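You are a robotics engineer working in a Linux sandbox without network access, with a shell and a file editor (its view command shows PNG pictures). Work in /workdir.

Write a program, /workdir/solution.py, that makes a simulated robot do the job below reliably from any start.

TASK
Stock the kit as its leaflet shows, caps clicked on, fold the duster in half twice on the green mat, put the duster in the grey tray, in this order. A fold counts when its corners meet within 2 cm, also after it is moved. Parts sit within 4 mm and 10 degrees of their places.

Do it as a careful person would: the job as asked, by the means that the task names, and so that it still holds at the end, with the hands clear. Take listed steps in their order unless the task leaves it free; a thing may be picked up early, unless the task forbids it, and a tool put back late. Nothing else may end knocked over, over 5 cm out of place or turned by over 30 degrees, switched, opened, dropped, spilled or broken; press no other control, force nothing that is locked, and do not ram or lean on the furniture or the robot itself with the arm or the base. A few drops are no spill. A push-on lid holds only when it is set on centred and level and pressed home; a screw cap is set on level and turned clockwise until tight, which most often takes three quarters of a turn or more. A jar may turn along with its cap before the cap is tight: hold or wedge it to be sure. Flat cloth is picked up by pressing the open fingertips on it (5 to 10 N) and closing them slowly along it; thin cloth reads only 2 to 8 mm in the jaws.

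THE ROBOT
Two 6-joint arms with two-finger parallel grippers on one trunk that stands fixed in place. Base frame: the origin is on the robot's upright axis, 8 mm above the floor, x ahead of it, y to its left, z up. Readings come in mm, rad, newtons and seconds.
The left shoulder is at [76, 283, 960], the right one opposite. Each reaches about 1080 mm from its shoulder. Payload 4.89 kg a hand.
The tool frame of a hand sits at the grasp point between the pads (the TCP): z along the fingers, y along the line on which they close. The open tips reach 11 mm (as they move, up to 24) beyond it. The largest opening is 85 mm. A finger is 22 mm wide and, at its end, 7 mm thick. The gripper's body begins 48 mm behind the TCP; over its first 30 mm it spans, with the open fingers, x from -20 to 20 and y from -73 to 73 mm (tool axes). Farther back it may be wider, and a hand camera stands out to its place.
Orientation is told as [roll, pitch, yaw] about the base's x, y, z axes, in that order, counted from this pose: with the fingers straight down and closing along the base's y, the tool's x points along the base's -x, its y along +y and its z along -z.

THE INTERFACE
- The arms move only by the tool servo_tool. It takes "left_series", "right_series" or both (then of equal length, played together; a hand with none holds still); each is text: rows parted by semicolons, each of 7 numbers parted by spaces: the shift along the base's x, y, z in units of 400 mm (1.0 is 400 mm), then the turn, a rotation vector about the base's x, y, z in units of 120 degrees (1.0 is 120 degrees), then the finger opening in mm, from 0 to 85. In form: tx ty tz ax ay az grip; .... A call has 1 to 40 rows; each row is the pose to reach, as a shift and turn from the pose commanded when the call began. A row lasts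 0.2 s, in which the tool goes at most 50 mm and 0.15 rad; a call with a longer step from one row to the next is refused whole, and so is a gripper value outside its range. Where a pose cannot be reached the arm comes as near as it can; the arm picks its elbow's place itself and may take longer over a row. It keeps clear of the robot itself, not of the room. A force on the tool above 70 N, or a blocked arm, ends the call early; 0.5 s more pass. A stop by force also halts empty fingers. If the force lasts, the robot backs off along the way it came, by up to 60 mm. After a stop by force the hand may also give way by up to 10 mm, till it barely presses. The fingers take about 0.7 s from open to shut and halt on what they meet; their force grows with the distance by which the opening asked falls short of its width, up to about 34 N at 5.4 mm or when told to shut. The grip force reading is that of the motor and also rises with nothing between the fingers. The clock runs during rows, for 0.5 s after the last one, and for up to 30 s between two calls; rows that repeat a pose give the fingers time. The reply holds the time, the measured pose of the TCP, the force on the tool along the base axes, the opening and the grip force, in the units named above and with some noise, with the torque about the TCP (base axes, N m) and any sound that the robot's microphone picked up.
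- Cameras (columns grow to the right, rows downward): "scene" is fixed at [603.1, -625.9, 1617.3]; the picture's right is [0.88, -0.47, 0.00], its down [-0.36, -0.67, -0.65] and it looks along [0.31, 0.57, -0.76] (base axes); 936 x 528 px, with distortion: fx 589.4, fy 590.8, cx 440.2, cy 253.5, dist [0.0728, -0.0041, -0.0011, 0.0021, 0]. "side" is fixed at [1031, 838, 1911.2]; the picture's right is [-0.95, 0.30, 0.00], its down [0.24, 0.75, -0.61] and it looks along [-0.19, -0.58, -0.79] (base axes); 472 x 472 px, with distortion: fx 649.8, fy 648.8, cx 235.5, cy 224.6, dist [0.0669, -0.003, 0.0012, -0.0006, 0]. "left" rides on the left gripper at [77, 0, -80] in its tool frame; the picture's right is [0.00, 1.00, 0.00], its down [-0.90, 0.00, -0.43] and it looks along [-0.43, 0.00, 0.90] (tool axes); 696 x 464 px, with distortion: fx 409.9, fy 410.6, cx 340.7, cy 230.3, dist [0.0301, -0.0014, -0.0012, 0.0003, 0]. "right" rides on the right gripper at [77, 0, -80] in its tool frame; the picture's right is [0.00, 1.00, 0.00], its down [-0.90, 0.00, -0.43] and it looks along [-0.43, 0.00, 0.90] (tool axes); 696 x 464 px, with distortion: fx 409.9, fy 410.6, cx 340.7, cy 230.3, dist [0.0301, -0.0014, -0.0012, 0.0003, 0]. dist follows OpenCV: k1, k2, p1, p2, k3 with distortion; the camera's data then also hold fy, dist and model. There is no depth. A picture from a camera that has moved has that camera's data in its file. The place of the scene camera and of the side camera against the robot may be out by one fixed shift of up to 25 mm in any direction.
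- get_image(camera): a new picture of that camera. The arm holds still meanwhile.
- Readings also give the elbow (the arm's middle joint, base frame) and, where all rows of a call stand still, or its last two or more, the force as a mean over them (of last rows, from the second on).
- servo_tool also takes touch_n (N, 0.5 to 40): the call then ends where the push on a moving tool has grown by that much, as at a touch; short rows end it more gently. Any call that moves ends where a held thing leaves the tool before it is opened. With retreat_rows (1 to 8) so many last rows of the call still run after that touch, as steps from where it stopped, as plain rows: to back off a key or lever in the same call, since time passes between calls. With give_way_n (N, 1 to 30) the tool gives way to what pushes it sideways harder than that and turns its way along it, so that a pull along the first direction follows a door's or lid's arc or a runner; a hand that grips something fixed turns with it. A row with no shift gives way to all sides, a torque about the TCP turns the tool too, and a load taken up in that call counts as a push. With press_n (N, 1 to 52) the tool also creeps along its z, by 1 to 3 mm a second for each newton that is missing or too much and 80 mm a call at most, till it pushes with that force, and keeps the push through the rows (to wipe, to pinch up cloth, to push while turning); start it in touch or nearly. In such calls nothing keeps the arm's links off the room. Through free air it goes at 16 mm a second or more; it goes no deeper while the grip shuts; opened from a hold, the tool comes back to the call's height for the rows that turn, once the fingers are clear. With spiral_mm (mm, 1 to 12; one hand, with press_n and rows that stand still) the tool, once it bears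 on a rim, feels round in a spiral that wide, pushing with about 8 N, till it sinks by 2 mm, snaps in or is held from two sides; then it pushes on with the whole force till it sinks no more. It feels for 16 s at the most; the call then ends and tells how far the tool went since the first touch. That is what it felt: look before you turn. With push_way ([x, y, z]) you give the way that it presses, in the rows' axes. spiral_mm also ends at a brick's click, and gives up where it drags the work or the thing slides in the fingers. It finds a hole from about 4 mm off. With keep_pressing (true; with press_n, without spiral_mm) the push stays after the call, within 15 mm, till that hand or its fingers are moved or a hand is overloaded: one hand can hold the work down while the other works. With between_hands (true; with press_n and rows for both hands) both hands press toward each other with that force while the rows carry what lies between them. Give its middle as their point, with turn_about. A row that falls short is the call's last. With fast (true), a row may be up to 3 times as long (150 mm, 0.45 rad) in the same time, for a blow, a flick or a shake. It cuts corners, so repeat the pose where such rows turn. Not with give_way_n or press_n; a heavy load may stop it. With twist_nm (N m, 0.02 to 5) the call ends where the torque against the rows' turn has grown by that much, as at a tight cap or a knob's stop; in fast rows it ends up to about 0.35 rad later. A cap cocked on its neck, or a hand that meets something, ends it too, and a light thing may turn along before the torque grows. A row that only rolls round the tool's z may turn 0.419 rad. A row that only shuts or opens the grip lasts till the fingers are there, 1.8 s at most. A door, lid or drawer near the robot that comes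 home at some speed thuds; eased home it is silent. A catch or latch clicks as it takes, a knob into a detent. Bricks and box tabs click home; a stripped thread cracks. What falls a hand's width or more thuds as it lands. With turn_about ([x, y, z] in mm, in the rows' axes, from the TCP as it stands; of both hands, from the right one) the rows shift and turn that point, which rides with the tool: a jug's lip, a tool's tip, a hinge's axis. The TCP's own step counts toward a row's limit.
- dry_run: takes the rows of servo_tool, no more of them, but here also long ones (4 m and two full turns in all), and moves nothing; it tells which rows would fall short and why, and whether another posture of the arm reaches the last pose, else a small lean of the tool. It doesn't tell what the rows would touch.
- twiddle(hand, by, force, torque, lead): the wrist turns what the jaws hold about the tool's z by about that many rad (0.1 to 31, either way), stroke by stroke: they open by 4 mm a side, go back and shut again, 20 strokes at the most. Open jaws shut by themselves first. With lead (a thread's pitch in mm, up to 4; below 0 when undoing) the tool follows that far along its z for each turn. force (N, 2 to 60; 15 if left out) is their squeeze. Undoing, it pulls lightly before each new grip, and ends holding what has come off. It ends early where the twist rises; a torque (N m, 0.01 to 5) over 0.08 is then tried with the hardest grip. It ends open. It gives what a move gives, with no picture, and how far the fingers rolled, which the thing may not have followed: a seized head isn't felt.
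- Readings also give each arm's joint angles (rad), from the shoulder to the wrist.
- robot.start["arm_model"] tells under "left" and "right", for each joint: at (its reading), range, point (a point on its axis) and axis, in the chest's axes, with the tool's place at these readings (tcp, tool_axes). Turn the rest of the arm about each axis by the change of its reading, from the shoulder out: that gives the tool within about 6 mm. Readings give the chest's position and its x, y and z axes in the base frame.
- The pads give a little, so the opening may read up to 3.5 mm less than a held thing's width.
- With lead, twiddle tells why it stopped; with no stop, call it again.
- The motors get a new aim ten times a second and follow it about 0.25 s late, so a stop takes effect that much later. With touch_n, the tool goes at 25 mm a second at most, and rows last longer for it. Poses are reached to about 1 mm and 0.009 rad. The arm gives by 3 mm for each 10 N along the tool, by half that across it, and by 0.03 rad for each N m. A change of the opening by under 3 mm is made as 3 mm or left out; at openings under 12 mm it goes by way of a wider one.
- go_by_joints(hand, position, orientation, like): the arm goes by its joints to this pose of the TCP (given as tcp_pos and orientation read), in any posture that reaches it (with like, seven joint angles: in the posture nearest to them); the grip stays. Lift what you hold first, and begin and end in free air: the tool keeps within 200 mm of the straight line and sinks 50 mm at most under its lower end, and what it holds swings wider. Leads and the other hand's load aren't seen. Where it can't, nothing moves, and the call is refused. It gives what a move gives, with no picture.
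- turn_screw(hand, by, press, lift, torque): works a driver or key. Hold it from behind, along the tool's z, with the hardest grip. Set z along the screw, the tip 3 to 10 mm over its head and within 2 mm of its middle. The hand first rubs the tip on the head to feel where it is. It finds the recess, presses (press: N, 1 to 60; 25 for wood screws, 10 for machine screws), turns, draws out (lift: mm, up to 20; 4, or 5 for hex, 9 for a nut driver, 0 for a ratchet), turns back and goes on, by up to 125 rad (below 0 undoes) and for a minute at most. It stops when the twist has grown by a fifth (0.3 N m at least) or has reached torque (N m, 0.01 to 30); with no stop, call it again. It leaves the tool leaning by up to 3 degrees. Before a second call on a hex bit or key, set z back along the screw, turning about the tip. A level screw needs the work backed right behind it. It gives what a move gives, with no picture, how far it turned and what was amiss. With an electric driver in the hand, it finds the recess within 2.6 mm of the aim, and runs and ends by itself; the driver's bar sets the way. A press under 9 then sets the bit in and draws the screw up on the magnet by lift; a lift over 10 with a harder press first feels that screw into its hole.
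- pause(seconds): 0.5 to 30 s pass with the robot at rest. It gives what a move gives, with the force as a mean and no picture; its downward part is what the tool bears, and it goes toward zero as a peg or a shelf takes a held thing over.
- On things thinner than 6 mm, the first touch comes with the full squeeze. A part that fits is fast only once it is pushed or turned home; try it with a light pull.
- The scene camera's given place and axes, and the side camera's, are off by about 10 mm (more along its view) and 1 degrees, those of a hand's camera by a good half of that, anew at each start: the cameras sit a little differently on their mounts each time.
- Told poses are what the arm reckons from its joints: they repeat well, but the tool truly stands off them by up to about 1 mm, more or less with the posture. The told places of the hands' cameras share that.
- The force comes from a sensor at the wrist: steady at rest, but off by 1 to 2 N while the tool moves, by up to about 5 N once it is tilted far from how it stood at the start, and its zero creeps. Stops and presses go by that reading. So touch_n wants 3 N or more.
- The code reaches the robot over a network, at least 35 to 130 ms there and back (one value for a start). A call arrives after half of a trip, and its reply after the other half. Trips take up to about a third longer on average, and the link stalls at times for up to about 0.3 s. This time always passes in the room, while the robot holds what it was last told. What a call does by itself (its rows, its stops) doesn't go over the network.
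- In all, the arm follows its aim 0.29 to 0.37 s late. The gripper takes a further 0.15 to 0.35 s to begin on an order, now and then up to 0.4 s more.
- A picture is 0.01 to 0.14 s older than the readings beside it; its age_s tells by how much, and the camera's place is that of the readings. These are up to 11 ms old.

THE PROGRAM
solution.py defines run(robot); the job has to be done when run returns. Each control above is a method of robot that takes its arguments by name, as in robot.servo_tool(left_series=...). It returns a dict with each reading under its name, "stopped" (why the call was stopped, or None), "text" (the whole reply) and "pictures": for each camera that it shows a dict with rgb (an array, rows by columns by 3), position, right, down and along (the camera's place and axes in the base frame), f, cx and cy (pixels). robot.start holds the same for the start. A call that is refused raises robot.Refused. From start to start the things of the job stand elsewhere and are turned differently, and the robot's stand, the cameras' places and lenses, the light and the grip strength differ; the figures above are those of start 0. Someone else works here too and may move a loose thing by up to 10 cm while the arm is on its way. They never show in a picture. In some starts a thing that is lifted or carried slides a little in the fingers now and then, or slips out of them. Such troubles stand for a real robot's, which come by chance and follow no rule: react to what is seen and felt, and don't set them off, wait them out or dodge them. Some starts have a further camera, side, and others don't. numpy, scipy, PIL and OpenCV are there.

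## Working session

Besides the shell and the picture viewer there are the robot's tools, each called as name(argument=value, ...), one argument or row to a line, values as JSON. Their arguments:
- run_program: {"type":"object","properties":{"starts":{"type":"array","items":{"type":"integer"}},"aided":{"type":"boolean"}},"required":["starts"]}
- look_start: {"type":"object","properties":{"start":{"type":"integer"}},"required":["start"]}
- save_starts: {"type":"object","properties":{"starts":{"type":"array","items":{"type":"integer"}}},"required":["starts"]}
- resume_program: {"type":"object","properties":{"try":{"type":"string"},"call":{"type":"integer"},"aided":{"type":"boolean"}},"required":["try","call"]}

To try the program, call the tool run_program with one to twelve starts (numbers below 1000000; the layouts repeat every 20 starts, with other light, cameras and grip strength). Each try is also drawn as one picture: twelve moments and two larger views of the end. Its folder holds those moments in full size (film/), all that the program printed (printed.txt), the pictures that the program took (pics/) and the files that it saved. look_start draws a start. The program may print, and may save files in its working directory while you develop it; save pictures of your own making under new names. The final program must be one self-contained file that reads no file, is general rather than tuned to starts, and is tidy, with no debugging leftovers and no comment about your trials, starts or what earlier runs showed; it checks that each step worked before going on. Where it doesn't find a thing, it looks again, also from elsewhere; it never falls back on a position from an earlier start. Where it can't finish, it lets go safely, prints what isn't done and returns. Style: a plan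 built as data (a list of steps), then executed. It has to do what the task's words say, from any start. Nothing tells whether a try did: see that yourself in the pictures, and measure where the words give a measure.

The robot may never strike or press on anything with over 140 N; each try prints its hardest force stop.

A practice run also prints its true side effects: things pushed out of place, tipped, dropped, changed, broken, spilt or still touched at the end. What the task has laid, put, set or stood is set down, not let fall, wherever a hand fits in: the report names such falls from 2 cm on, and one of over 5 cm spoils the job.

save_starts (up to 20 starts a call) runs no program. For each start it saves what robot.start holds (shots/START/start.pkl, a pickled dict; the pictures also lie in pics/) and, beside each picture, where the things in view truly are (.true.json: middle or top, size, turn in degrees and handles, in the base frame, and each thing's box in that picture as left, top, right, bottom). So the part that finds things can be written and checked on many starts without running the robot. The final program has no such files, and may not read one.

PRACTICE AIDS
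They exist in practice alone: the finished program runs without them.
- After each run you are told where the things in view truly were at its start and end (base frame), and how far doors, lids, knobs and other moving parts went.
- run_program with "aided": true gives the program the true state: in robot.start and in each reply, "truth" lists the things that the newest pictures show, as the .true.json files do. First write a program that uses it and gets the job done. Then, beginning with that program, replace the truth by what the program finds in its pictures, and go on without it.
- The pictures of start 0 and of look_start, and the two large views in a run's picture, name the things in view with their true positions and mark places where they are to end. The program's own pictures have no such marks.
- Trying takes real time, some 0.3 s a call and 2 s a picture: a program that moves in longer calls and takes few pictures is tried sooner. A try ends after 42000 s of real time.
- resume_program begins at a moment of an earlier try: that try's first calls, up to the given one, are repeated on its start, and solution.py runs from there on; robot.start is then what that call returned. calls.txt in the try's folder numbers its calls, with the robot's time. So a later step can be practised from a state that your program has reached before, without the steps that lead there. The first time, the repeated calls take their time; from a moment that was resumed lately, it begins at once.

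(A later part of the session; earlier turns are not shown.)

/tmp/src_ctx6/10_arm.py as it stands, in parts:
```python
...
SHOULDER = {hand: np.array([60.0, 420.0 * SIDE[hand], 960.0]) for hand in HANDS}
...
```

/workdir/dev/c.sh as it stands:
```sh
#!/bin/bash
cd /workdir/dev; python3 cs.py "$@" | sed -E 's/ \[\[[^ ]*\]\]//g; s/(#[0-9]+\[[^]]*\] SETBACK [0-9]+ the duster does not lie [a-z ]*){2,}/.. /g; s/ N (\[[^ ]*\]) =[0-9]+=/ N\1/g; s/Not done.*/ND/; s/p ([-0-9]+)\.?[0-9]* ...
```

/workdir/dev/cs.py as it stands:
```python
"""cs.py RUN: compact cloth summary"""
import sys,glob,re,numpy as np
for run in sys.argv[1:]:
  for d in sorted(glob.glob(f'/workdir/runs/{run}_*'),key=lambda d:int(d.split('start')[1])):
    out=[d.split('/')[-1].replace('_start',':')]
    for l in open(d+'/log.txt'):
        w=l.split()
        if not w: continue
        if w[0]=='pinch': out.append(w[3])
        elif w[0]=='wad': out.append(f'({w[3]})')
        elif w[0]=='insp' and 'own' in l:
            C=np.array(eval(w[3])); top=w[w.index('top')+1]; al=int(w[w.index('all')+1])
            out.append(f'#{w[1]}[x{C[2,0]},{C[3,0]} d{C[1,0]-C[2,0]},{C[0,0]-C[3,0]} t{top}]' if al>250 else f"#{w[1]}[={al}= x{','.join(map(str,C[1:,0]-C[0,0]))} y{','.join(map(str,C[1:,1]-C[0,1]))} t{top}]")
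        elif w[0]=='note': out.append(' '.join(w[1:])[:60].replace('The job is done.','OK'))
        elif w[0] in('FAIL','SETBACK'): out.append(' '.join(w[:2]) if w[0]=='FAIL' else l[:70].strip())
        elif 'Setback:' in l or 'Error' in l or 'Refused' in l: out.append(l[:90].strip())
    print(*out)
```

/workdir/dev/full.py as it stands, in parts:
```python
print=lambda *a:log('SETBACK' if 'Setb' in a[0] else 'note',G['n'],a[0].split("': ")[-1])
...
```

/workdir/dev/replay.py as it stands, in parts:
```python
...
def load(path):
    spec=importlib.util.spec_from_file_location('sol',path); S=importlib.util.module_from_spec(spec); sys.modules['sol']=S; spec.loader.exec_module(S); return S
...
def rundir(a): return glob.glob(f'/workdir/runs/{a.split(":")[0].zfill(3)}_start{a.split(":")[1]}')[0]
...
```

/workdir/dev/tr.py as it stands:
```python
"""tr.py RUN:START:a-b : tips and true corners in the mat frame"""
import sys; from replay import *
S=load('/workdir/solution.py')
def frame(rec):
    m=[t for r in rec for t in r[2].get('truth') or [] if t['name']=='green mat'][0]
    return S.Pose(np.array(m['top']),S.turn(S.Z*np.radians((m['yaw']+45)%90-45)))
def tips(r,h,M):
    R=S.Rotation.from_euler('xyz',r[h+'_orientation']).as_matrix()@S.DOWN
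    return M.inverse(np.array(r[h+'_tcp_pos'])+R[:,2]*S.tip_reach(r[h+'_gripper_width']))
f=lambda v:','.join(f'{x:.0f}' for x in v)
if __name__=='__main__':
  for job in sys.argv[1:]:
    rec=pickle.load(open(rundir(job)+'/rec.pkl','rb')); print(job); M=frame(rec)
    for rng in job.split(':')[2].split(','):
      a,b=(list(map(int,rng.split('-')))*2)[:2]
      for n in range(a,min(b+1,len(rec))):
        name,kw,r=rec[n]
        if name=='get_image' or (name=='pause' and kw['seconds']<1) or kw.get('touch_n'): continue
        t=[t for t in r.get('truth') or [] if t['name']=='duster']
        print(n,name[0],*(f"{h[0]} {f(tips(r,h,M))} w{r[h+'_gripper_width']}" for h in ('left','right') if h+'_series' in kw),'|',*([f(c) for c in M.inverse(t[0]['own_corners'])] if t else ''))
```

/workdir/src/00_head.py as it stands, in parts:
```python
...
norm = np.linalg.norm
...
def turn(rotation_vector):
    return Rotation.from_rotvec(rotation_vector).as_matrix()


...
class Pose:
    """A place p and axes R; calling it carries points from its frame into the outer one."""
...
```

run_program(
  starts=[10,15,40,41,43,47,48,49,52,53,55,112],
  aided=true,
)

```text
start 10: the program ran to its end; ended at 262 s after 127 calls; force stops 0; side effects: none; picture: runs/056_start10/film.png
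truly, at the start (base frame, mm): contact cleaner bottle middle [713.0, 219.0, 785.0], turned 66.0 degrees; screen cleaner bottle middle [917.0, 216.0, 785.0], turned -80.0 degrees; swab tube middle [872.0, 149.0, 785.0], turned -129.0 degrees; soft brush middle [765.0, 110.0, 803.0], turned -106.0 degrees; brass brush middle [823.0, 93.0, 803.0], turned -106.0 degrees; contact pen middle [880.0, 76.0, 800.0], turned -106.0 degrees; bottle cap middle [650.0, 214.0, 754.0], turned 172.0 degrees; bottle cap middle [638.0, 115.0, 754.0], turned -44.0 degrees; bottle cap middle [586.0, 118.0, 754.0], turned -67.0 degrees; pen cap middle [565.0, -3.0, 754.0], turned 73.0 degrees; duster middle [700.0, -451.0, 747.0], its own corners [[545.0, -277.0, 747.0], [518.0, -603.0, 746.0], [853.0, -618.0, 746.0], [876.0, -317.0, 746.0]], 96% lying open; green mat top [695.0, -442.0, 745.0], turned -102.0 degrees; grey tray top [708.0, -77.0, 749.0], turned -102.0 degrees; cleaning kit middle [739.0, -84.0, 765.0], turned -102.0 degrees; small microphone middle [708.0, 348.0, 760.0], turned -105.0 degrees; brush holder middle [823.0, 93.0, 759.0], turned -106.0 degrees
truly, at the end (base frame, mm): contact cleaner bottle middle [713.0, 219.0, 785.0], turned 66.0 degrees; screen cleaner bottle middle [917.0, 216.0, 785.0], turned -80.0 degrees; swab tube middle [872.0, 149.0, 785.0], turned -129.0 degrees; soft brush middle [765.0, 110.0, 803.0], turned -106.0 degrees; brass brush middle [823.0, 93.0, 803.0], turned -106.0 degrees; contact pen middle [880.0, 76.0, 800.0], turned -106.0 degrees; bottle cap middle [650.0, 214.0, 754.0], turned 172.0 degrees; bottle cap middle [638.0, 115.0, 754.0], turned -44.0 degrees; bottle cap middle [586.0, 118.0, 754.0], turned -67.0 degrees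; pen cap middle [565.0, -3.0, 754.0], turned 73.0 degrees; duster middle [697.0, -85.0, 754.0], its own corners [[611.0, -154.0, 750.0], [611.0, -157.0, 753.0], [620.0, -171.0, 750.0], [605.0, -141.0, 751.0]], 27% lying open; green mat top [695.0, -442.0, 745.0], turned -102.0 degrees; grey tray top [708.0, -77.0, 749.0], turned -102.0 degrees; spare battery pack middle [719.0, 468.0, 788.0], turned -102.0 degrees; spare battery pack middle [769.0, 457.0, 788.0], turned -102.0 degrees; small microphone middle [708.0, 348.0, 760.0], turned -105.0 degrees

start 15: the program ran to its end; ended at 197 s after 94 calls; force stops 0; side effects: none; picture: runs/056_start15/film.png
truly, at the start (base frame, mm): contact cleaner bottle middle [660.0, 254.0, 767.0], turned -4.0 degrees; screen cleaner bottle middle [595.0, 168.0, 767.0], turned -52.0 degrees; swab tube middle [739.0, 215.0, 767.0], turned 67.0 degrees; soft brush middle [807.0, 264.0, 785.0], turned -89.0 degrees; brass brush middle [867.0, 266.0, 785.0], turned -89.0 degrees; contact pen middle [927.0, 267.0, 782.0], turned -89.0 degrees; bottle cap middle [644.0, 346.0, 736.0], turned 113.0 degrees; bottle cap middle [711.0, 392.0, 736.0], turned 151.0 degrees; bottle cap middle [785.0, 397.0, 736.0], turned -122.0 degrees; pen cap middle [999.0, 341.0, 736.0], turned -83.0 degrees; duster middle [907.0, -286.0, 729.0], its own corners [[698.0, -183.0, 729.0], [795.0, -496.0, 728.0], [1112.0, -384.0, 728.0], [1020.0, -97.0, 728.0]], 96% lying open; green mat top [896.0, -303.0, 727.0], turned -82.0 degrees; grey tray top [780.0, 44.0, 731.0], turned -82.0 degrees; small microphone middle [632.0, 442.0, 742.0], turned -85.0 degrees; spare battery pack middle [600.0, 559.0, 770.0], turned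 -82.0 degrees; cleaning kit middle [812.0, 49.0, 747.0], turned -82.0 degrees
truly, at the end (base frame, mm): contact cleaner bottle middle [660.0, 254.0, 767.0], turned -4.0 degrees; screen cleaner bottle middle [595.0, 168.0, 767.0], turned -52.0 degrees; swab tube middle [739.0, 215.0, 767.0], turned 67.0 degrees; soft brush middle [807.0, 264.0, 785.0], turned -89.0 degrees; brass brush middle [867.0, 266.0, 785.0], turned -89.0 degrees; contact pen middle [927.0, 267.0, 782.0], turned -89.0 degrees; bottle cap middle [644.0, 346.0, 736.0], turned 113.0 degrees; bottle cap middle [711.0, 392.0, 736.0], turned 151.0 degrees; bottle cap middle [785.0, 397.0, 736.0], turned -122.0 degrees; pen cap middle [999.0, 341.0, 736.0], turned -83.0 degrees; duster middle [780.0, -280.0, 730.0], its own corners [[675.0, -135.0, 730.0], [715.0, -446.0, 730.0], [719.0, -451.0, 728.0], [682.0, -129.0, 728.0]], 49% lying open; green mat top [896.0, -303.0, 727.0], turned -82.0 degrees; grey tray top [780.0, 44.0, 731.0], turned -82.0 degrees; spare battery pack middle [651.0, 566.0, 770.0], turned -82.0 degrees; small microphone middle [632.0, 442.0, 742.0], turned -85.0 degrees; spare battery pack middle [703.0, 573.0, 770.0], turned -82.0 degrees

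start 40: the program ran to its end; ended at 254 s after 127 calls; force stops 0; side effects: none; picture: runs/056_start40/film.png
truly, at the start (base frame, mm): contact cleaner bottle middle [766.0, 436.0, 775.0], turned -110.0 degrees; screen cleaner bottle middle [599.0, 446.0, 775.0], turned 166.0 degrees; swab tube middle [533.0, 359.0, 775.0], turned -170.0 degrees; soft brush middle [786.0, 356.0, 793.0], turned -92.0 degrees; brass brush middle [846.0, 354.0, 793.0], turned -92.0 degrees; contact pen middle [906.0, 352.0, 790.0], turned -92.0 degrees; bottle cap middle [528.0, 241.0, 744.0], turned 13.0 degrees; bottle cap middle [571.0, 516.0, 744.0], turned 161.0 degrees; bottle cap middle [637.0, 372.0, 744.0], turned 155.0 degrees; pen cap middle [583.0, 360.0, 744.0], turned -120.0 degrees; duster middle [753.0, -199.0, 737.0], its own corners [[556.0, -75.0, 737.0], [620.0, -396.0, 736.0], [946.0, -318.0, 736.0], [885.0, -23.0, 736.0]], 97% lying open; green mat top [753.0, -199.0, 735.0], turned -89.0 degrees; grey tray top [680.0, 159.0, 739.0], turned -89.0 degrees; small microphone middle [582.0, 572.0, 750.0], turned -92.0 degrees; small microphone middle [693.0, 575.0, 750.0], turned -87.0 degrees; spare battery pack middle [564.0, 692.0, 778.0], turned -89.0 degrees
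truly, at the end (base frame, mm): contact cleaner bottle middle [766.0, 436.0, 775.0], turned -110.0 degrees; screen cleaner bottle middle [599.0, 446.0, 775.0], turned 166.0 degrees; swab tube middle [533.0, 359.0, 775.0], turned -170.0 degrees; soft brush middle [786.0, 356.0, 793.0], turned -92.0 degrees; brass brush middle [846.0, 354.0, 793.0], turned -92.0 degrees; contact pen middle [906.0, 352.0, 790.0], turned -92.0 degrees; bottle cap middle [528.0, 241.0, 744.0], turned 13.0 degrees; bottle cap middle [571.0, 516.0, 744.0], turned 161.0 degrees; bottle cap middle [637.0, 372.0, 744.0], turned 155.0 degrees; pen cap middle [583.0, 360.0, 744.0], turned -120.0 degrees; duster middle [669.0, 141.0, 742.0], its own corners [[595.0, 59.0, 740.0], [589.0, 56.0, 745.0], [596.0, 58.0, 743.0], [599.0, 59.0, 741.0]], 26% lying open; green mat top [753.0, -199.0, 735.0], turned -89.0 degrees; grey tray top [680.0, 159.0, 739.0], turned -89.0 degrees; spare battery pack middle [564.0, 692.0, 778.0], turned -89.0 degrees; small microphone middle [582.0, 572.0, 750.0], turned -92.0 degrees; spare battery pack middle [616.0, 693.0, 778.0], turned -89.0 degrees

start 41: the program ran to its end; ended at 267 s after 127 calls; force stops 0; side effects: none; picture: runs/056_start41/film.png
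truly, at the start (base frame, mm): contact cleaner bottle middle [485.0, 470.0, 776.0], turned 19.0 degrees; screen cleaner bottle middle [426.0, 365.0, 776.0], turned 105.0 degrees; swab tube middle [719.0, 436.0, 776.0], turned 166.0 degrees; soft brush middle [657.0, 338.0, 794.0], turned -74.0 degrees; brass brush middle [715.0, 355.0, 794.0], turned -74.0 degrees; contact pen middle [773.0, 372.0, 791.0], turned -74.0 degrees; bottle cap middle [758.0, 480.0, 745.0], turned -77.0 degrees; bottle cap middle [663.0, 447.0, 745.0], turned 92.0 degrees; bottle cap middle [477.0, 319.0, 745.0], turned 87.0 degrees; pen cap middle [581.0, 407.0, 745.0], turned 158.0 degrees; duster middle [745.0, -162.0, 738.0], its own corners [[536.0, -59.0, 738.0], [633.0, -371.0, 737.0], [950.0, -260.0, 737.0], [858.0, 28.0, 737.0]], 96% lying open; green mat top [731.0, -179.0, 736.0], turned -83.0 degrees; grey tray top [621.0, 170.0, 740.0], turned -83.0 degrees; small microphone middle [590.0, 585.0, 751.0], turned -81.0 degrees; small microphone middle [479.0, 570.0, 751.0], turned -86.0 degrees; small microphone middle [701.0, 599.0, 751.0], turned -79.0 degrees
truly, at the end (base frame, mm): contact cleaner bottle middle [485.0, 470.0, 776.0], turned 19.0 degrees; screen cleaner bottle middle [426.0, 365.0, 776.0], turned 105.0 degrees; swab tube middle [719.0, 436.0, 776.0], turned 166.0 degrees; soft brush middle [657.0, 338.0, 794.0], turned -74.0 degrees; brass brush middle [715.0, 355.0, 794.0], turned -74.0 degrees; contact pen middle [773.0, 372.0, 791.0], turned -74.0 degrees; bottle cap middle [758.0, 480.0, 745.0], turned -77.0 degrees; bottle cap middle [663.0, 447.0, 745.0], turned 92.0 degrees; bottle cap middle [477.0, 319.0, 745.0], turned 87.0 degrees; pen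 cap middle [581.0, 407.0, 745.0], turned 158.0 degrees; duster middle [613.0, 157.0, 743.0], its own corners [[553.0, 66.0, 741.0], [550.0, 62.0, 745.0], [555.0, 62.0, 744.0], [555.0, 64.0, 742.0]], 26% lying open; green mat top [731.0, -179.0, 736.0], turned -83.0 degrees; grey tray top [621.0, 170.0, 740.0], turned -83.0 degrees; small microphone middle [479.0, 570.0, 751.0], turned -86.0 degrees; spare battery pack middle [448.0, 687.0, 779.0], turned -83.0 degrees; spare battery pack middle [500.0, 694.0, 779.0], turned -83.0 degrees

start 43: the program ran to its end; ended at 267 s after 127 calls; force stops 0; side effects: none; picture: runs/056_start43/film.png
truly, at the start (base frame, mm): contact cleaner bottle middle [672.0, 282.0, 769.0], turned -55.0 degrees; screen cleaner bottle middle [850.0, 323.0, 769.0], turned 22.0 degrees; swab tube middle [835.0, 204.0, 769.0], turned -166.0 degrees; soft brush middle [767.0, 159.0, 787.0], turned -101.0 degrees; brass brush middle [826.0, 148.0, 787.0], turned -101.0 degrees; contact pen middle [885.0, 136.0, 784.0], turned -101.0 degrees; bottle cap middle [530.0, 245.0, 738.0], turned -75.0 degrees; bottle cap middle [705.0, 203.0, 738.0], turned -37.0 degrees; bottle cap middle [719.0, 327.0, 738.0], turned 9.0 degrees; pen cap middle [578.0, 196.0, 738.0], turned 5.0 degrees; duster middle [636.0, -323.0, 731.0], its own corners [[477.0, -153.0, 731.0], [457.0, -480.0, 730.0], [793.0, -487.0, 730.0], [808.0, -186.0, 730.0]], 96% lying open; green mat top [628.0, -344.0, 729.0], turned -102.0 degrees; grey tray top [636.0, 22.0, 733.0], turned -102.0 degrees; small microphone middle [632.0, 447.0, 744.0], turned -105.0 degrees; small microphone middle [741.0, 424.0, 744.0], turned -100.0 degrees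; tall battery pack middle [793.0, 536.0, 791.0], turned -102.0 degrees
truly, at the end (base frame, mm): contact cleaner bottle middle [672.0, 282.0, 769.0], turned -55.0 degrees; screen cleaner bottle middle [850.0, 323.0, 769.0], turned 22.0 degrees; swab tube middle [835.0, 204.0, 769.0], turned -166.0 degrees; soft brush middle [767.0, 159.0, 787.0], turned -101.0 degrees; brass brush middle [826.0, 148.0, 787.0], turned -101.0 degrees; contact pen middle [885.0, 136.0, 784.0], turned -101.0 degrees; bottle cap middle [530.0, 245.0, 738.0], turned -75.0 degrees; bottle cap middle [705.0, 203.0, 738.0], turned -37.0 degrees; bottle cap middle [719.0, 327.0, 738.0], turned 9.0 degrees; pen cap middle [578.0, 196.0, 738.0], turned 5.0 degrees; duster middle [625.0, 15.0, 736.0], its own corners [[539.0, -52.0, 734.0], [536.0, -56.0, 739.0], [540.0, -57.0, 737.0], [545.0, -57.0, 735.0]], 26% lying open; green mat top [628.0, -344.0, 729.0], turned -102.0 degrees; grey tray top [636.0, 22.0, 733.0], turned -102.0 degrees; spare battery pack middle [641.0, 567.0, 772.0], turned -102.0 degrees; spare battery pack middle [692.0, 557.0, 772.0], turned -102.0 degrees; small microphone middle [632.0, 447.0, 744.0], turned -105.0 degrees

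start 47: the program ran to its end; ended at 258 s after 127 calls; force stops 0; side effects: none; picture: runs/056_start47/film.png
truly, at the start (base frame, mm): contact cleaner bottle middle [684.0, 343.0, 771.0], turned -180.0 degrees; screen cleaner bottle middle [878.0, 428.0, 771.0], turned -48.0 degrees; swab tube middle [793.0, 368.0, 771.0], turned 138.0 degrees; soft brush middle [706.0, 282.0, 789.0], turned -99.0 degrees; brass brush middle [765.0, 272.0, 789.0], turned -99.0 degrees; contact pen middle [824.0, 263.0, 786.0], turned -99.0 degrees; bottle cap middle [630.0, 353.0, 740.0], turned 55.0 degrees; bottle cap middle [723.0, 391.0, 740.0], turned -125.0 degrees; bottle cap middle [550.0, 418.0, 740.0], turned -56.0 degrees; pen cap middle [858.0, 322.0, 740.0], turned -59.0 degrees; duster middle [606.0, -241.0, 734.0], its own corners [[437.0, -81.0, 733.0], [438.0, -408.0, 733.0], [773.0, -395.0, 733.0], [770.0, -93.0, 733.0]], 97% lying open; green mat top [604.0, -227.0, 732.0], turned -99.0 degrees; grey tray top [598.0, 138.0, 735.0], turned -99.0 degrees; small microphone middle [577.0, 563.0, 746.0], turned -102.0 degrees; cleaning kit middle [630.0, 133.0, 751.0], turned -99.0 degrees; small microphone middle [687.0, 545.0, 746.0], turned -97.0 degrees
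truly, at the end (base frame, mm): contact cleaner bottle middle [684.0, 343.0, 771.0], turned -180.0 degrees; screen cleaner bottle middle [878.0, 428.0, 771.0], turned -48.0 degrees; swab tube middle [793.0, 368.0, 771.0], turned 138.0 degrees; soft brush middle [706.0, 282.0, 789.0], turned -99.0 degrees; brass brush middle [765.0, 272.0, 789.0], turned -99.0 degrees; contact pen middle [824.0, 263.0, 786.0], turned -99.0 degrees; bottle cap middle [630.0, 353.0, 740.0], turned 55.0 degrees; bottle cap middle [723.0, 391.0, 740.0], turned -125.0 degrees; bottle cap middle [550.0, 418.0, 740.0], turned -56.0 degrees; pen cap middle [858.0, 322.0, 740.0], turned -59.0 degrees; duster middle [588.0, 135.0, 739.0], its own corners [[506.0, 63.0, 736.0], [501.0, 61.0, 741.0], [506.0, 59.0, 739.0], [508.0, 60.0, 737.0]], 26% lying open; green mat top [604.0, -227.0, 732.0], turned -99.0 degrees; grey tray top [598.0, 138.0, 735.0], turned -99.0 degrees; small microphone middle [577.0, 563.0, 746.0], turned -102.0 degrees; spare battery pack middle [581.0, 683.0, 774.0], turned -99.0 degrees; spare battery pack middle [633.0, 675.0, 774.0], turned -99.0 degrees

start 48: the program ran to its end; ended at 258 s after 127 calls; force stops 0; side effects: none; picture: runs/056_start48/film.png
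truly, at the start (base frame, mm): contact cleaner bottle middle [588.0, 429.0, 777.0], turned 37.0 degrees; screen cleaner bottle middle [489.0, 293.0, 777.0], turned -172.0 degrees; swab tube middle [487.0, 402.0, 777.0], turned -144.0 degrees; soft brush middle [670.0, 255.0, 795.0], turned -74.0 degrees; brass brush middle [727.0, 272.0, 795.0], turned -74.0 degrees; contact pen middle [785.0, 289.0, 792.0], turned -74.0 degrees; bottle cap middle [782.0, 366.0, 746.0], turned -128.0 degrees; bottle cap middle [608.0, 345.0, 746.0], turned 3.0 degrees; bottle cap middle [609.0, 251.0, 746.0], turned -161.0 degrees; pen cap middle [553.0, 362.0, 746.0], turned 36.0 degrees; duster middle [641.0, -256.0, 739.0], its own corners [[444.0, -130.0, 739.0], [507.0, -452.0, 738.0], [833.0, -375.0, 738.0], [774.0, -80.0, 738.0]], 97% lying open; green mat top [641.0, -282.0, 737.0], turned -89.0 degrees; grey tray top [568.0, 77.0, 741.0], turned -89.0 degrees; small microphone middle [469.0, 490.0, 752.0], turned -92.0 degrees; small microphone middle [581.0, 493.0, 752.0], turned -87.0 degrees; small microphone middle [693.0, 495.0, 752.0], turned -85.0 degrees
truly, at the end (base frame, mm): contact cleaner bottle middle [588.0, 429.0, 777.0], turned 37.0 degrees; screen cleaner bottle middle [489.0, 293.0, 777.0], turned -172.0 degrees; swab tube middle [487.0, 402.0, 777.0], turned -144.0 degrees; soft brush middle [670.0, 255.0, 795.0], turned -74.0 degrees; brass brush middle [727.0, 272.0, 795.0], turned -74.0 degrees; contact pen middle [785.0, 289.0, 792.0], turned -74.0 degrees; bottle cap middle [782.0, 366.0, 746.0], turned -128.0 degrees; bottle cap middle [608.0, 345.0, 746.0], turned 3.0 degrees; bottle cap middle [609.0, 251.0, 746.0], turned -161.0 degrees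; pen cap middle [553.0, 362.0, 746.0], turned 36.0 degrees; duster middle [559.0, 70.0, 744.0], its own corners [[491.0, -15.0, 742.0], [488.0, -20.0, 746.0], [493.0, -20.0, 745.0], [495.0, -18.0, 743.0]], 26% lying open; green mat top [641.0, -282.0, 737.0], turned -89.0 degrees; grey tray top [568.0, 77.0, 741.0], turned -89.0 degrees; spare battery pack middle [451.0, 609.0, 780.0], turned -89.0 degrees; spare battery pack middle [503.0, 611.0, 780.0], turned -89.0 degrees; spare battery pack middle [555.0, 612.0, 780.0], turned -89.0 degrees

start 49: the program ran to its end; ended at 261 s after 127 calls; force stops 0; side effects: none; picture: runs/056_start49/film.png
truly, at the start (base frame, mm): contact cleaner bottle middle [551.0, 515.0, 781.0], turned -86.0 degrees; screen cleaner bottle middle [501.0, 499.0, 781.0], turned 10.0 degrees; swab tube middle [519.0, 392.0, 781.0], turned -78.0 degrees; soft brush middle [656.0, 417.0, 799.0], turned -82.0 degrees; brass brush middle [716.0, 425.0, 799.0], turned -82.0 degrees; contact pen middle [775.0, 434.0, 796.0], turned -82.0 degrees; bottle cap middle [563.0, 398.0, 750.0], turned 105.0 degrees; bottle cap middle [408.0, 427.0, 750.0], turned -106.0 degrees; bottle cap middle [701.0, 535.0, 750.0], turned 58.0 degrees; pen cap middle [391.0, 488.0, 750.0], turned 22.0 degrees; duster middle [684.0, -113.0, 744.0], its own corners [[473.0, -15.0, 743.0], [578.0, -325.0, 743.0], [891.0, -205.0, 743.0], [792.0, 80.0, 743.0]], 96% lying open; green mat top [690.0, -104.0, 742.0], turned -83.0 degrees; grey tray top [583.0, 246.0, 745.0], turned -83.0 degrees; small microphone middle [445.0, 648.0, 756.0], turned -86.0 degrees; small microphone middle [556.0, 661.0, 756.0], turned -81.0 degrees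; brush holder middle [716.0, 425.0, 755.0], turned -82.0 degrees
truly, at the end (base frame, mm): contact cleaner bottle middle [551.0, 515.0, 781.0], turned -86.0 degrees; screen cleaner bottle middle [501.0, 499.0, 781.0], turned 10.0 degrees; swab tube middle [519.0, 392.0, 781.0], turned -78.0 degrees; soft brush middle [656.0, 417.0, 799.0], turned -82.0 degrees; brass brush middle [716.0, 425.0, 799.0], turned -82.0 degrees; contact pen middle [775.0, 434.0, 796.0], turned -82.0 degrees; bottle cap middle [563.0, 398.0, 750.0], turned 105.0 degrees; bottle cap middle [408.0, 427.0, 750.0], turned -106.0 degrees; bottle cap middle [701.0, 535.0, 750.0], turned 58.0 degrees; pen cap middle [391.0, 488.0, 750.0], turned 22.0 degrees; duster middle [575.0, 238.0, 749.0], its own corners [[516.0, 144.0, 746.0], [515.0, 141.0, 751.0], [519.0, 141.0, 749.0], [521.0, 142.0, 748.0]], 26% lying open; green mat top [690.0, -104.0, 742.0], turned -83.0 degrees; grey tray top [583.0, 246.0, 745.0], turned -83.0 degrees; small microphone middle [445.0, 648.0, 756.0], turned -86.0 degrees; small microphone middle [556.0, 661.0, 756.0], turned -81.0 degrees; spare battery pack middle [416.0, 765.0, 784.0], turned -83.0 degrees

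start 52: the program ran to its end; ended at 266 s after 127 calls; force stops 0; side effects: none; picture: runs/056_start52/film.png
truly, at the start (base frame, mm): contact cleaner bottle middle [540.0, 505.0, 774.0], turned -143.0 degrees; screen cleaner bottle middle [668.0, 554.0, 774.0], turned 175.0 degrees; swab tube middle [608.0, 555.0, 774.0], turned 59.0 degrees; soft brush middle [689.0, 410.0, 792.0], turned -78.0 degrees; brass brush middle [748.0, 422.0, 792.0], turned -78.0 degrees; contact pen middle [806.0, 434.0, 789.0], turned -78.0 degrees; bottle cap middle [484.0, 244.0, 743.0], turned -153.0 degrees; bottle cap middle [577.0, 452.0, 743.0], turned 100.0 degrees; bottle cap middle [524.0, 413.0, 743.0], turned 31.0 degrees; pen cap middle [629.0, 452.0, 743.0], turned -89.0 degrees; duster middle [776.0, -107.0, 737.0], its own corners [[565.0, -7.0, 736.0], [668.0, -318.0, 736.0], [982.0, -201.0, 736.0], [886.0, 85.0, 736.0]], 97% lying open; green mat top [779.0, -134.0, 735.0], turned -80.0 degrees; grey tray top [652.0, 209.0, 738.0], turned -80.0 degrees; small microphone middle [491.0, 602.0, 749.0], turned -83.0 degrees; small microphone middle [601.0, 622.0, 749.0], turned -78.0 degrees; brush holder middle [748.0, 422.0, 748.0], turned -78.0 degrees
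truly, at the end (base frame, mm): contact cleaner bottle middle [540.0, 505.0, 774.0], turned -143.0 degrees; screen cleaner bottle middle [668.0, 554.0, 774.0], turned 175.0 degrees; swab tube middle [608.0, 555.0, 774.0], turned 59.0 degrees; soft brush middle [689.0, 410.0, 792.0], turned -78.0 degrees; brass brush middle [748.0, 422.0, 792.0], turned -78.0 degrees; contact pen middle [806.0, 434.0, 789.0], turned -78.0 degrees; bottle cap middle [484.0, 244.0, 743.0], turned -153.0 degrees; bottle cap middle [577.0, 452.0, 743.0], turned 100.0 degrees; bottle cap middle [524.0, 413.0, 743.0], turned 31.0 degrees; pen cap middle [629.0, 452.0, 743.0], turned -89.0 degrees; duster middle [647.0, 202.0, 742.0], its own corners [[598.0, 104.0, 739.0], [594.0, 100.0, 744.0], [599.0, 101.0, 742.0], [601.0, 103.0, 741.0]], 26% lying open; green mat top [779.0, -134.0, 735.0], turned -80.0 degrees; grey tray top [652.0, 209.0, 738.0], turned -80.0 degrees; small microphone middle [491.0, 602.0, 749.0], turned -83.0 degrees; spare battery pack middle [455.0, 718.0, 777.0], turned -80.0 degrees; spare battery pack middle [506.0, 727.0, 777.0], turned -80.0 degrees

start 53: the program ran to its end; ended at 276 s after 130 calls; force stops 0; side effects: none; picture: runs/056_start53/film.png
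truly, at the start (base frame, mm): contact cleaner bottle middle [957.0, 414.0, 767.0], turned 115.0 degrees; screen cleaner bottle middle [807.0, 367.0, 767.0], turned -23.0 degrees; swab tube middle [1098.0, 319.0, 767.0], turned -154.0 degrees; soft brush middle [945.0, 252.0, 785.0], turned -97.0 degrees; brass brush middle [1004.0, 245.0, 785.0], turned -97.0 degrees; contact pen middle [1064.0, 237.0, 782.0], turned -97.0 degrees; bottle cap middle [914.0, 328.0, 736.0], turned 20.0 degrees; bottle cap middle [781.0, 437.0, 736.0], turned 105.0 degrees; bottle cap middle [789.0, 284.0, 736.0], turned -23.0 degrees; pen cap middle [1016.0, 309.0, 736.0], turned -173.0 degrees; duster middle [845.0, -266.0, 729.0], its own corners [[677.0, -105.0, 729.0], [675.0, -432.0, 728.0], [1011.0, -421.0, 728.0], [1010.0, -119.0, 728.0]], 97% lying open; green mat top [846.0, -266.0, 727.0], turned -100.0 degrees; grey tray top [846.0, 100.0, 731.0], turned -100.0 degrees; small microphone middle [831.0, 525.0, 742.0], turned -103.0 degrees; spare battery pack middle [837.0, 645.0, 770.0], turned -100.0 degrees; spare battery pack middle [889.0, 636.0, 770.0], turned -100.0 degrees
truly, at the end (base frame, mm): contact cleaner bottle middle [957.0, 414.0, 767.0], turned 115.0 degrees; screen cleaner bottle middle [807.0, 367.0, 767.0], turned -23.0 degrees; swab tube middle [1098.0, 319.0, 767.0], turned -154.0 degrees; soft brush middle [945.0, 252.0, 785.0], turned -97.0 degrees; brass brush middle [1004.0, 245.0, 785.0], turned -97.0 degrees; contact pen middle [1064.0, 237.0, 782.0], turned -97.0 degrees; bottle cap middle [914.0, 328.0, 736.0], turned 20.0 degrees; bottle cap middle [781.0, 437.0, 736.0], turned 105.0 degrees; bottle cap middle [789.0, 284.0, 736.0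], turned -23.0 degrees; pen cap middle [1016.0, 309.0, 736.0], turned -173.0 degrees; duster middle [829.0, 92.0, 735.0], its own corners [[730.0, 40.0, 732.0], [743.0, 23.0, 735.0], [752.0, 6.0, 732.0], [731.0, 52.0, 734.0]], 27% lying open; green mat top [846.0, -266.0, 727.0], turned -100.0 degrees; grey tray top [846.0, 100.0, 731.0], turned -100.0 degrees

start 55: the program ran to its end; ended at 257 s after 127 calls; force stops 0; side effects: none; picture: runs/056_start55/film.png
truly, at the start (base frame, mm): contact cleaner bottle middle [490.0, 381.0, 777.0], turned -4.0 degrees; screen cleaner bottle middle [425.0, 295.0, 777.0], turned -52.0 degrees; swab tube middle [569.0, 342.0, 777.0], turned 67.0 degrees; soft brush middle [637.0, 391.0, 795.0], turned -89.0 degrees; brass brush middle [697.0, 393.0, 795.0], turned -89.0 degrees; contact pen middle [757.0, 394.0, 792.0], turned -89.0 degrees; bottle cap middle [474.0, 474.0, 746.0], turned 113.0 degrees; bottle cap middle [541.0, 519.0, 746.0], turned 151.0 degrees; bottle cap middle [615.0, 524.0, 746.0], turned -122.0 degrees; pen cap middle [829.0, 468.0, 746.0], turned -83.0 degrees; duster middle [737.0, -159.0, 739.0], its own corners [[529.0, -56.0, 739.0], [625.0, -369.0, 738.0], [942.0, -257.0, 738.0], [850.0, 30.0, 738.0]], 96% lying open; green mat top [726.0, -176.0, 737.0], turned -82.0 degrees; grey tray top [610.0, 171.0, 741.0], turned -82.0 degrees; small microphone middle [573.0, 585.0, 752.0], turned -80.0 degrees; tall battery pack middle [584.0, 708.0, 799.0], turned -82.0 degrees; tall battery pack middle [636.0, 715.0, 799.0], turned -82.0 degrees
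truly, at the end (base frame, mm): contact cleaner bottle middle [490.0, 381.0, 777.0], turned -4.0 degrees; screen cleaner bottle middle [425.0, 295.0, 777.0], turned -52.0 degrees; swab tube middle [569.0, 342.0, 777.0], turned 67.0 degrees; soft brush middle [637.0, 391.0, 795.0], turned -89.0 degrees; brass brush middle [697.0, 393.0, 795.0], turned -89.0 degrees; contact pen middle [757.0, 394.0, 792.0], turned -89.0 degrees; bottle cap middle [474.0, 474.0, 746.0], turned 113.0 degrees; bottle cap middle [541.0, 519.0, 746.0], turned 151.0 degrees; bottle cap middle [615.0, 524.0, 746.0], turned -122.0 degrees; pen cap middle [829.0, 468.0, 746.0], turned -83.0 degrees; duster middle [604.0, 157.0, 744.0], its own corners [[543.0, 66.0, 742.0], [542.0, 60.0, 746.0], [546.0, 63.0, 745.0], [547.0, 64.0, 743.0]], 26% lying open; green mat top [726.0, -176.0, 737.0], turned -82.0 degrees; grey tray top [610.0, 171.0, 741.0], turned -82.0 degrees; small microphone middle [462.0, 569.0, 752.0], turned -85.0 degrees; spare battery pack middle [481.0, 693.0, 780.0], turned -82.0 degrees; spare battery pack middle [533.0, 700.0, 780.0], turned -82.0 degrees

start 112: the program ran to its end; ended at 249 s after 127 calls; force stops 0; side effects: none; picture: runs/056_start112/film.png
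truly, at the start (base frame, mm): contact cleaner bottle middle [540.0, 505.0, 772.0], turned -143.0 degrees; screen cleaner bottle middle [668.0, 554.0, 772.0], turned 175.0 degrees; swab tube middle [608.0, 555.0, 772.0], turned 59.0 degrees; soft brush middle [689.0, 410.0, 790.0], turned -78.0 degrees; brass brush middle [748.0, 422.0, 790.0], turned -78.0 degrees; contact pen middle [806.0, 434.0, 787.0], turned -78.0 degrees; bottle cap middle [484.0, 244.0, 741.0], turned -153.0 degrees; bottle cap middle [577.0, 452.0, 741.0], turned 100.0 degrees; bottle cap middle [524.0, 413.0, 741.0], turned 31.0 degrees; pen cap middle [629.0, 452.0, 741.0], turned -89.0 degrees; duster middle [776.0, -107.0, 735.0], its own corners [[565.0, -7.0, 734.0], [668.0, -318.0, 734.0], [982.0, -201.0, 734.0], [886.0, 85.0, 734.0]], 97% lying open; green mat top [779.0, -134.0, 733.0], turned -80.0 degrees; grey tray top [652.0, 209.0, 736.0], turned -80.0 degrees; small microphone middle [491.0, 602.0, 747.0], turned -83.0 degrees; small microphone middle [601.0, 622.0, 747.0], turned -78.0 degrees; brush holder middle [748.0, 422.0, 746.0], turned -78.0 degrees
truly, at the end (base frame, mm): contact cleaner bottle middle [540.0, 505.0, 772.0], turned -143.0 degrees; screen cleaner bottle middle [668.0, 554.0, 772.0], turned 175.0 degrees; swab tube middle [608.0, 555.0, 772.0], turned 59.0 degrees; soft brush middle [689.0, 410.0, 790.0], turned -78.0 degrees; brass brush middle [748.0, 422.0, 790.0], turned -78.0 degrees; contact pen middle [806.0, 434.0, 787.0], turned -78.0 degrees; bottle cap middle [484.0, 244.0, 741.0], turned -153.0 degrees; bottle cap middle [577.0, 452.0, 741.0], turned 100.0 degrees; bottle cap middle [524.0, 413.0, 741.0], turned 31.0 degrees;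 pen cap middle [629.0, 452.0, 741.0], turned -89.0 degrees; duster middle [648.0, 195.0, 740.0], its own corners [[590.0, 100.0, 737.0], [592.0, 94.0, 742.0], [597.0, 96.0, 741.0], [598.0, 97.0, 739.0]], 26% lying open; green mat top [779.0, -134.0, 733.0], turned -80.0 degrees; grey tray top [652.0, 209.0, 736.0], turned -80.0 degrees; small microphone middle [491.0, 602.0, 747.0], turned -83.0 degrees; spare battery pack middle [455.0, 718.0, 775.0], turned -80.0 degrees; spare battery pack middle [506.0, 727.0, 775.0], turned -80.0 degrees
```

```bash
cd /workdir/dev && ./c.sh 056; python3 t34.py 056
```

```text
056:10 2.4 2.7 #54[x-189,-202 d-7,15 t18] p6 p16 2.7 2.1 #90[=29= x-3,3,-12 y-9,-15,11 t23] N[-14,25] (6.3) 6.3 3.9 #121[=34= x1,13,-8 y-3,-14,12 t32] N[-18,30] 126 OK
056:15 3.2 2.7 #54[x-196,-187 d-5,-10 t14] p-1 p3 p16 SETBACK 89 the left hand gets no hold of the duster 93 ND
056:40 2.3 2.3 #54[x-189,-192 d-12,-7 t15] p-1 p16 2.0 4.3 #90[=13= x-4,2,5 y-12,-9,-4 t18] N[0,0] (6.4) 6.4 4.1 #121[=11= x-6,1,4 y-3,-1,0 t19] N[0,0] 126 OK
056:41 2.9 2.9 #54[x-193,-191 d-7,-8 t10] p-1 p19 2.9 3.2 #90[=12= x-4,-4,1 y-10,-6,-3 t20] N[0,0] (6.1) 6.1 4.0 #121[=6= x-3,2,2 y-3,-4,-2 t19] N[0,0] 126 OK
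056:43 2.9 2.9 #54[x-193,-190 d-6,-8 t10] p-1 p18 2.3 3.1 #90[=13= x-7,-1,5 y-9,-9,-8 t17] N[0,0] 4.4 3.6 #121[=10= x-2,2,7 y-5,-5,-4 t20] N[0,0] 126 OK
056:47 2.8 2.8 #54[x-194,-189 d-8,-7 t11] p-1 p18 2.8 3.2 #90[=14= x-6,-4,1 y-13,-8,-5 t21] N[0,0] 4.8 4.1 #121[=8= x-4,1,3 y-3,-4,-3 t18] N[0,0] 126 OK
056:48 2.8 2.8 #54[x-195,-194 d-6,-7 t10] p-1 p20 2.8 3.6 #90[=15= x-6,-2,3 y-13,-11,-9 t20] N[0,0] 5.2 4.4 #121[=8= x-3,2,4 y-5,-5,-3 t19] N[0,0] 126 OK
056:49 3.6 3.2 #54[x-197,-188 d-8,-10 t13] p-1 p17 3.2 4.0 #90[=12= x1,-1,5 y-12,-5,-4 t20] N[0,0] (6.4) 6.4 4.8 #121[=7= x-1,3,5 y-3,-3,-3 t19] N[0,0] 126 OK
056:52 2.7 2.7 #54[x-195,-194 d-6,-7 t10] p-1 p17 2.7 3.6 #90[=14= x-3,-3,1 y-13,-7,-5 t20] N[0,0] (6.5) 6.5 4.8 #121[=8= x-5,0,2 y-3,-3,-2 t21] N[0,0] 126 OK
056:53 2.7 2.7 #54[x-192,-193 d-8,7 t12] p6 p17 (7.1) 2.0 4.1 #93[=54= x15,24,-2 y-29,-39,8 t22] N[-25,50] (8.2) 8.2 4.4 #124[=51= x16,27,-1 y-14,-29,12 t25] N[-25,46] 129 OK
056:55 2.9 2.9 #54[x-194,-189 d-8,-6 t10] p-1 p18 2.9 3.5 #90[=14= x-8,-2,3 y-10,-10,-7 t17] N[0,0] (6.8) 6.8 5.9 #121[=7= x-2,2,3 y-6,-4,-3 t19] N[0,0] 126 OK
056:112 2.3 2.3 #54[x-193,-190 d-9,-8 t13] p-1 p17 3.6 3.6 #90[=13= x-6,0,6 y-9,-10,-9 t18] N[0,0] 5.9 4.3 #121[=9= x1,6,7 y-6,-5,-4 t17] N[0,0] 126 OK
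l 12 touch,end,inset,dz,lean,e,w,d
 mean [ 1.15  1.51 -0.69 -0.04 -0.03  0.93  2.84 -7.98] 
 min [ -0.07   0.69  -2.02  -0.3   -0.33  -0.55   2.3  -10.34] 
 max [ 2.32  2.91  5.71  0.22  0.01  5.89  3.6  -6.38]
   056:10 [-0.65 -0.88  5.7  -0.08 -0.33 -0.01  2.4  14.7 ]
   056:53 [-0.53 -0.98  5.74 -0.09 -0.25 -1.66  2.7   7.3 ]
r 12 touch,end,inset,dz,lean,e,w,d
 mean [ 2.75  3.3   0.5  -0.   -0.   -1.4   2.74 -7.53] 
 min [  1.42   1.94  -1.97  -0.18  -0.01  -4.19   2.3  -12.03] 
 max [ 4.47  5.43  1.78  0.18  0.    0.04  3.2  -4.52]
```

```bash
cd /workdir/dev && python3 tr.py 056:10:37,43-48 056:53:37,43-48 056:15:37,43-48 056:41:43-48; python3 - <<'E'
from tr import *
for s in (10,53,15):
  rec=pickle.load(open(rundir(f'056:{s}')+'/rec.pkl','rb')); M=frame(rec)
  print(s,[( (M.R.T@S.Rotation.from_euler('xyz',rec[n][2]['left_orientation']).as_matrix()@S.DOWN)[:2,2].round(2).tolist(),(M.R.T@rec[n][2]['left_ft_force']).round(1)[1].item(),(M.R.T@rec[n][2]['right_ft_force']).round(1)[1].item()) for n in (37,44,45,46)])
import json
D={}
for f in glob.glob('/workdir/shots/*/pics/*scene*.true.json'):
    T=json.load(open(f)); T=T if isinstance(T,list) else T.get('things',T); m=[t for t in T if t['name']=='green mat']
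    if m: D[int(f.split('/')[3])]=m[0]
for d in glob.glob('/workdir/runs/04[3-9]*/rec.pkl'):
    m=[t for r in pickle.load(open(d,'rb')) for t in r[2].get('truth') or [] if t['name']=='green mat']
    if m: D[int(d.split('start')[1].split('/')[0])]=m[0]
out=[]
for s,m in D.items():
    M=S.Pose(np.array(m['top']),S.turn(S.Z*np.radians((m['yaw']+45)%90-45)))
    out.append((*(int(S.norm((M(p)-S.SHOULDER[h])*S.LEVEL)) for h,p in (('left',[-25,165,0]),('left',[-195,30,0]),('right',[25,-160,0]),('right',[0,440,0]))),s))
print(len(out),sorted(out)[::-1][:16])
E
```

```text
056:10:37,43-48
37 s l -15,139,5 w2.4 | -167,150,2 -140,-189,1 191,-139,1 134,174,1
43 s r 30,-163,2 w2.7 | -166,146,2 -124,-192,1 181,-146,1 134,174,1
44 s l -242,186,167 w1.5 r -243,-126,165 w2.7 | -254,207,15 -250,-131,8 -248,-124,12 -225,199,20
45 p | -241,206,15 -244,-131,8 -242,-129,12 -225,190,1
46 s l -48,186,12 w1.5 r -48,-126,12 w2.7 | -195,209,2 -204,-130,3 -197,-133,1 -209,194,2
47 s l -42,235,165 w25.5 r -43,-177,166 w25.5 | -188,212,2 -198,-127,3 -191,-133,1 -203,195,2
48 s l -436,921,291 w25.5 | -188,212,2 -198,-127,3 -191,-133,1 -203,195,2
056:53:37,43-48
37 s l -29,145,5 w2.7 | -170,154,2 -141,-184,1 189,-124,1 110,189,1
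43 s r 28,-156,2 w2.7 | -170,150,2 -125,-187,1 178,-131,1 110,189,1
44 s l -242,187,167 w2.7 r -245,-125,165 w2.7 | -254,213,27 -250,-124,8 -248,-124,12 -227,201,20
45 p | -252,214,27 -247,-125,8 -245,-124,12 -225,201,20
46 s l -49,187,13 w2.7 r -51,-126,12 w2.7 | -187,214,2 -206,-125,3 -198,-126,1 -195,201,1
47 s l -43,236,164 w25.5 r -45,-176,165 w25.8 | -188,212,2 -203,-127,3 -195,-128,1 -195,201,1
48 s l -520,737,309 w25.5 | -188,212,2 -203,-127,3 -195,-128,1 -195,201,1
056:15:37,43-48
37 s l -11,161,4 w3.2 | -166,164,3 -127,-174,1 203,-110,1 122,205,1
43 s r 40,-142,2 w2.7 | -166,161,2 -113,-175,1 190,-119,1 123,205,1
44 s l -242,187,167 w1.9 r -242,-125,163 w2.7 | -249,207,13 -240,-130,7 -238,-122,11 -226,198,19
45 p | -253,206,13 -243,-129,7 -241,-122,11 -230,198,19
46 s l -49,187,14 w1.9 r -49,-125,11 w2.7 | -202,207,3 -203,-132,2 -197,-126,1 -191,203,1
47 s l -45,238,161 w25.9 r -43,-175,164 w25.9 | -199,210,3 -202,-129,3 -197,-126,1 -188,204,1
48 s l -313,905,309 w25.9 | -199,210,3 -202,-129,3 -197,-126,1 -188,204,1
056:41:43-48
43 s r 45,-140,2 w2.9 | -167,155,2 -107,-179,1 196,-117,1 133,200,1
44 s l -244,188,167 w2.9 r -242,-128,164 w2.9 | -252,200,12 -248,-138,8 -246,-132,11 -240,195,17
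45 p | -249,200,12 -244,-137,8 -242,-132,11 -239,196,18
46 s l -50,190,12 w2.9 r -49,-128,12 w2.9 | -205,200,4 -204,-139,3 -198,-135,1 -198,196,1
47 s l -45,239,164 w25.6 r -43,-178,164 w25.6 | -202,200,4 -201,-140,3 -194,-135,1 -194,195,1
48 s l -181,756,300 w25.6 | -202,200,4 -201,-140,3 -194,-135,1 -194,195,1
10 [([0.05, -0.34], -3.0, -0.6), ([-0.0, -0.33], -2.7, 1.0), ([-0.0, -0.34], -2.5, 0.9), ([-0.0, -0.33], -2.6, 1.1)]
53 [([0.04, -0.25], -2.8, 0.4), ([0.0, -0.25], -0.5, 0.6), ([0.0, -0.25], -0.4, 0.6), ([-0.01, -0.25], -0.8, 0.4)]
15 [([0.05, -0.33], -0.0, 0.0), ([0.0, -0.33], -1.6, 1.8), ([0.0, -0.33], -1.3, 1.6), ([0.0, -0.34], -2.0, 0.6)]
55 [(968, 962, 883, 951, 115), (968, 962, 883, 951, 15), (948, 911, 652, 833, 110), (948, 911, 652, 833, 50), (948, 911, 652, 833, 10), (945, 864, 782, 1043, 53), (945, 864, 782, 1043, 13), (916, 876, 821, 996, 0), (902, 830, 740, 1004, 7), (894, 867, 804, 964, 106), (894, 867, 804, 964, 46), (894, 867, 804, 964, 6), (866, 844, 817, 977, 19), (858, 813, 791, 1007, 57), (858, 813, 791, 1007, 17), (837, 785, 646, 919, 116)]
```

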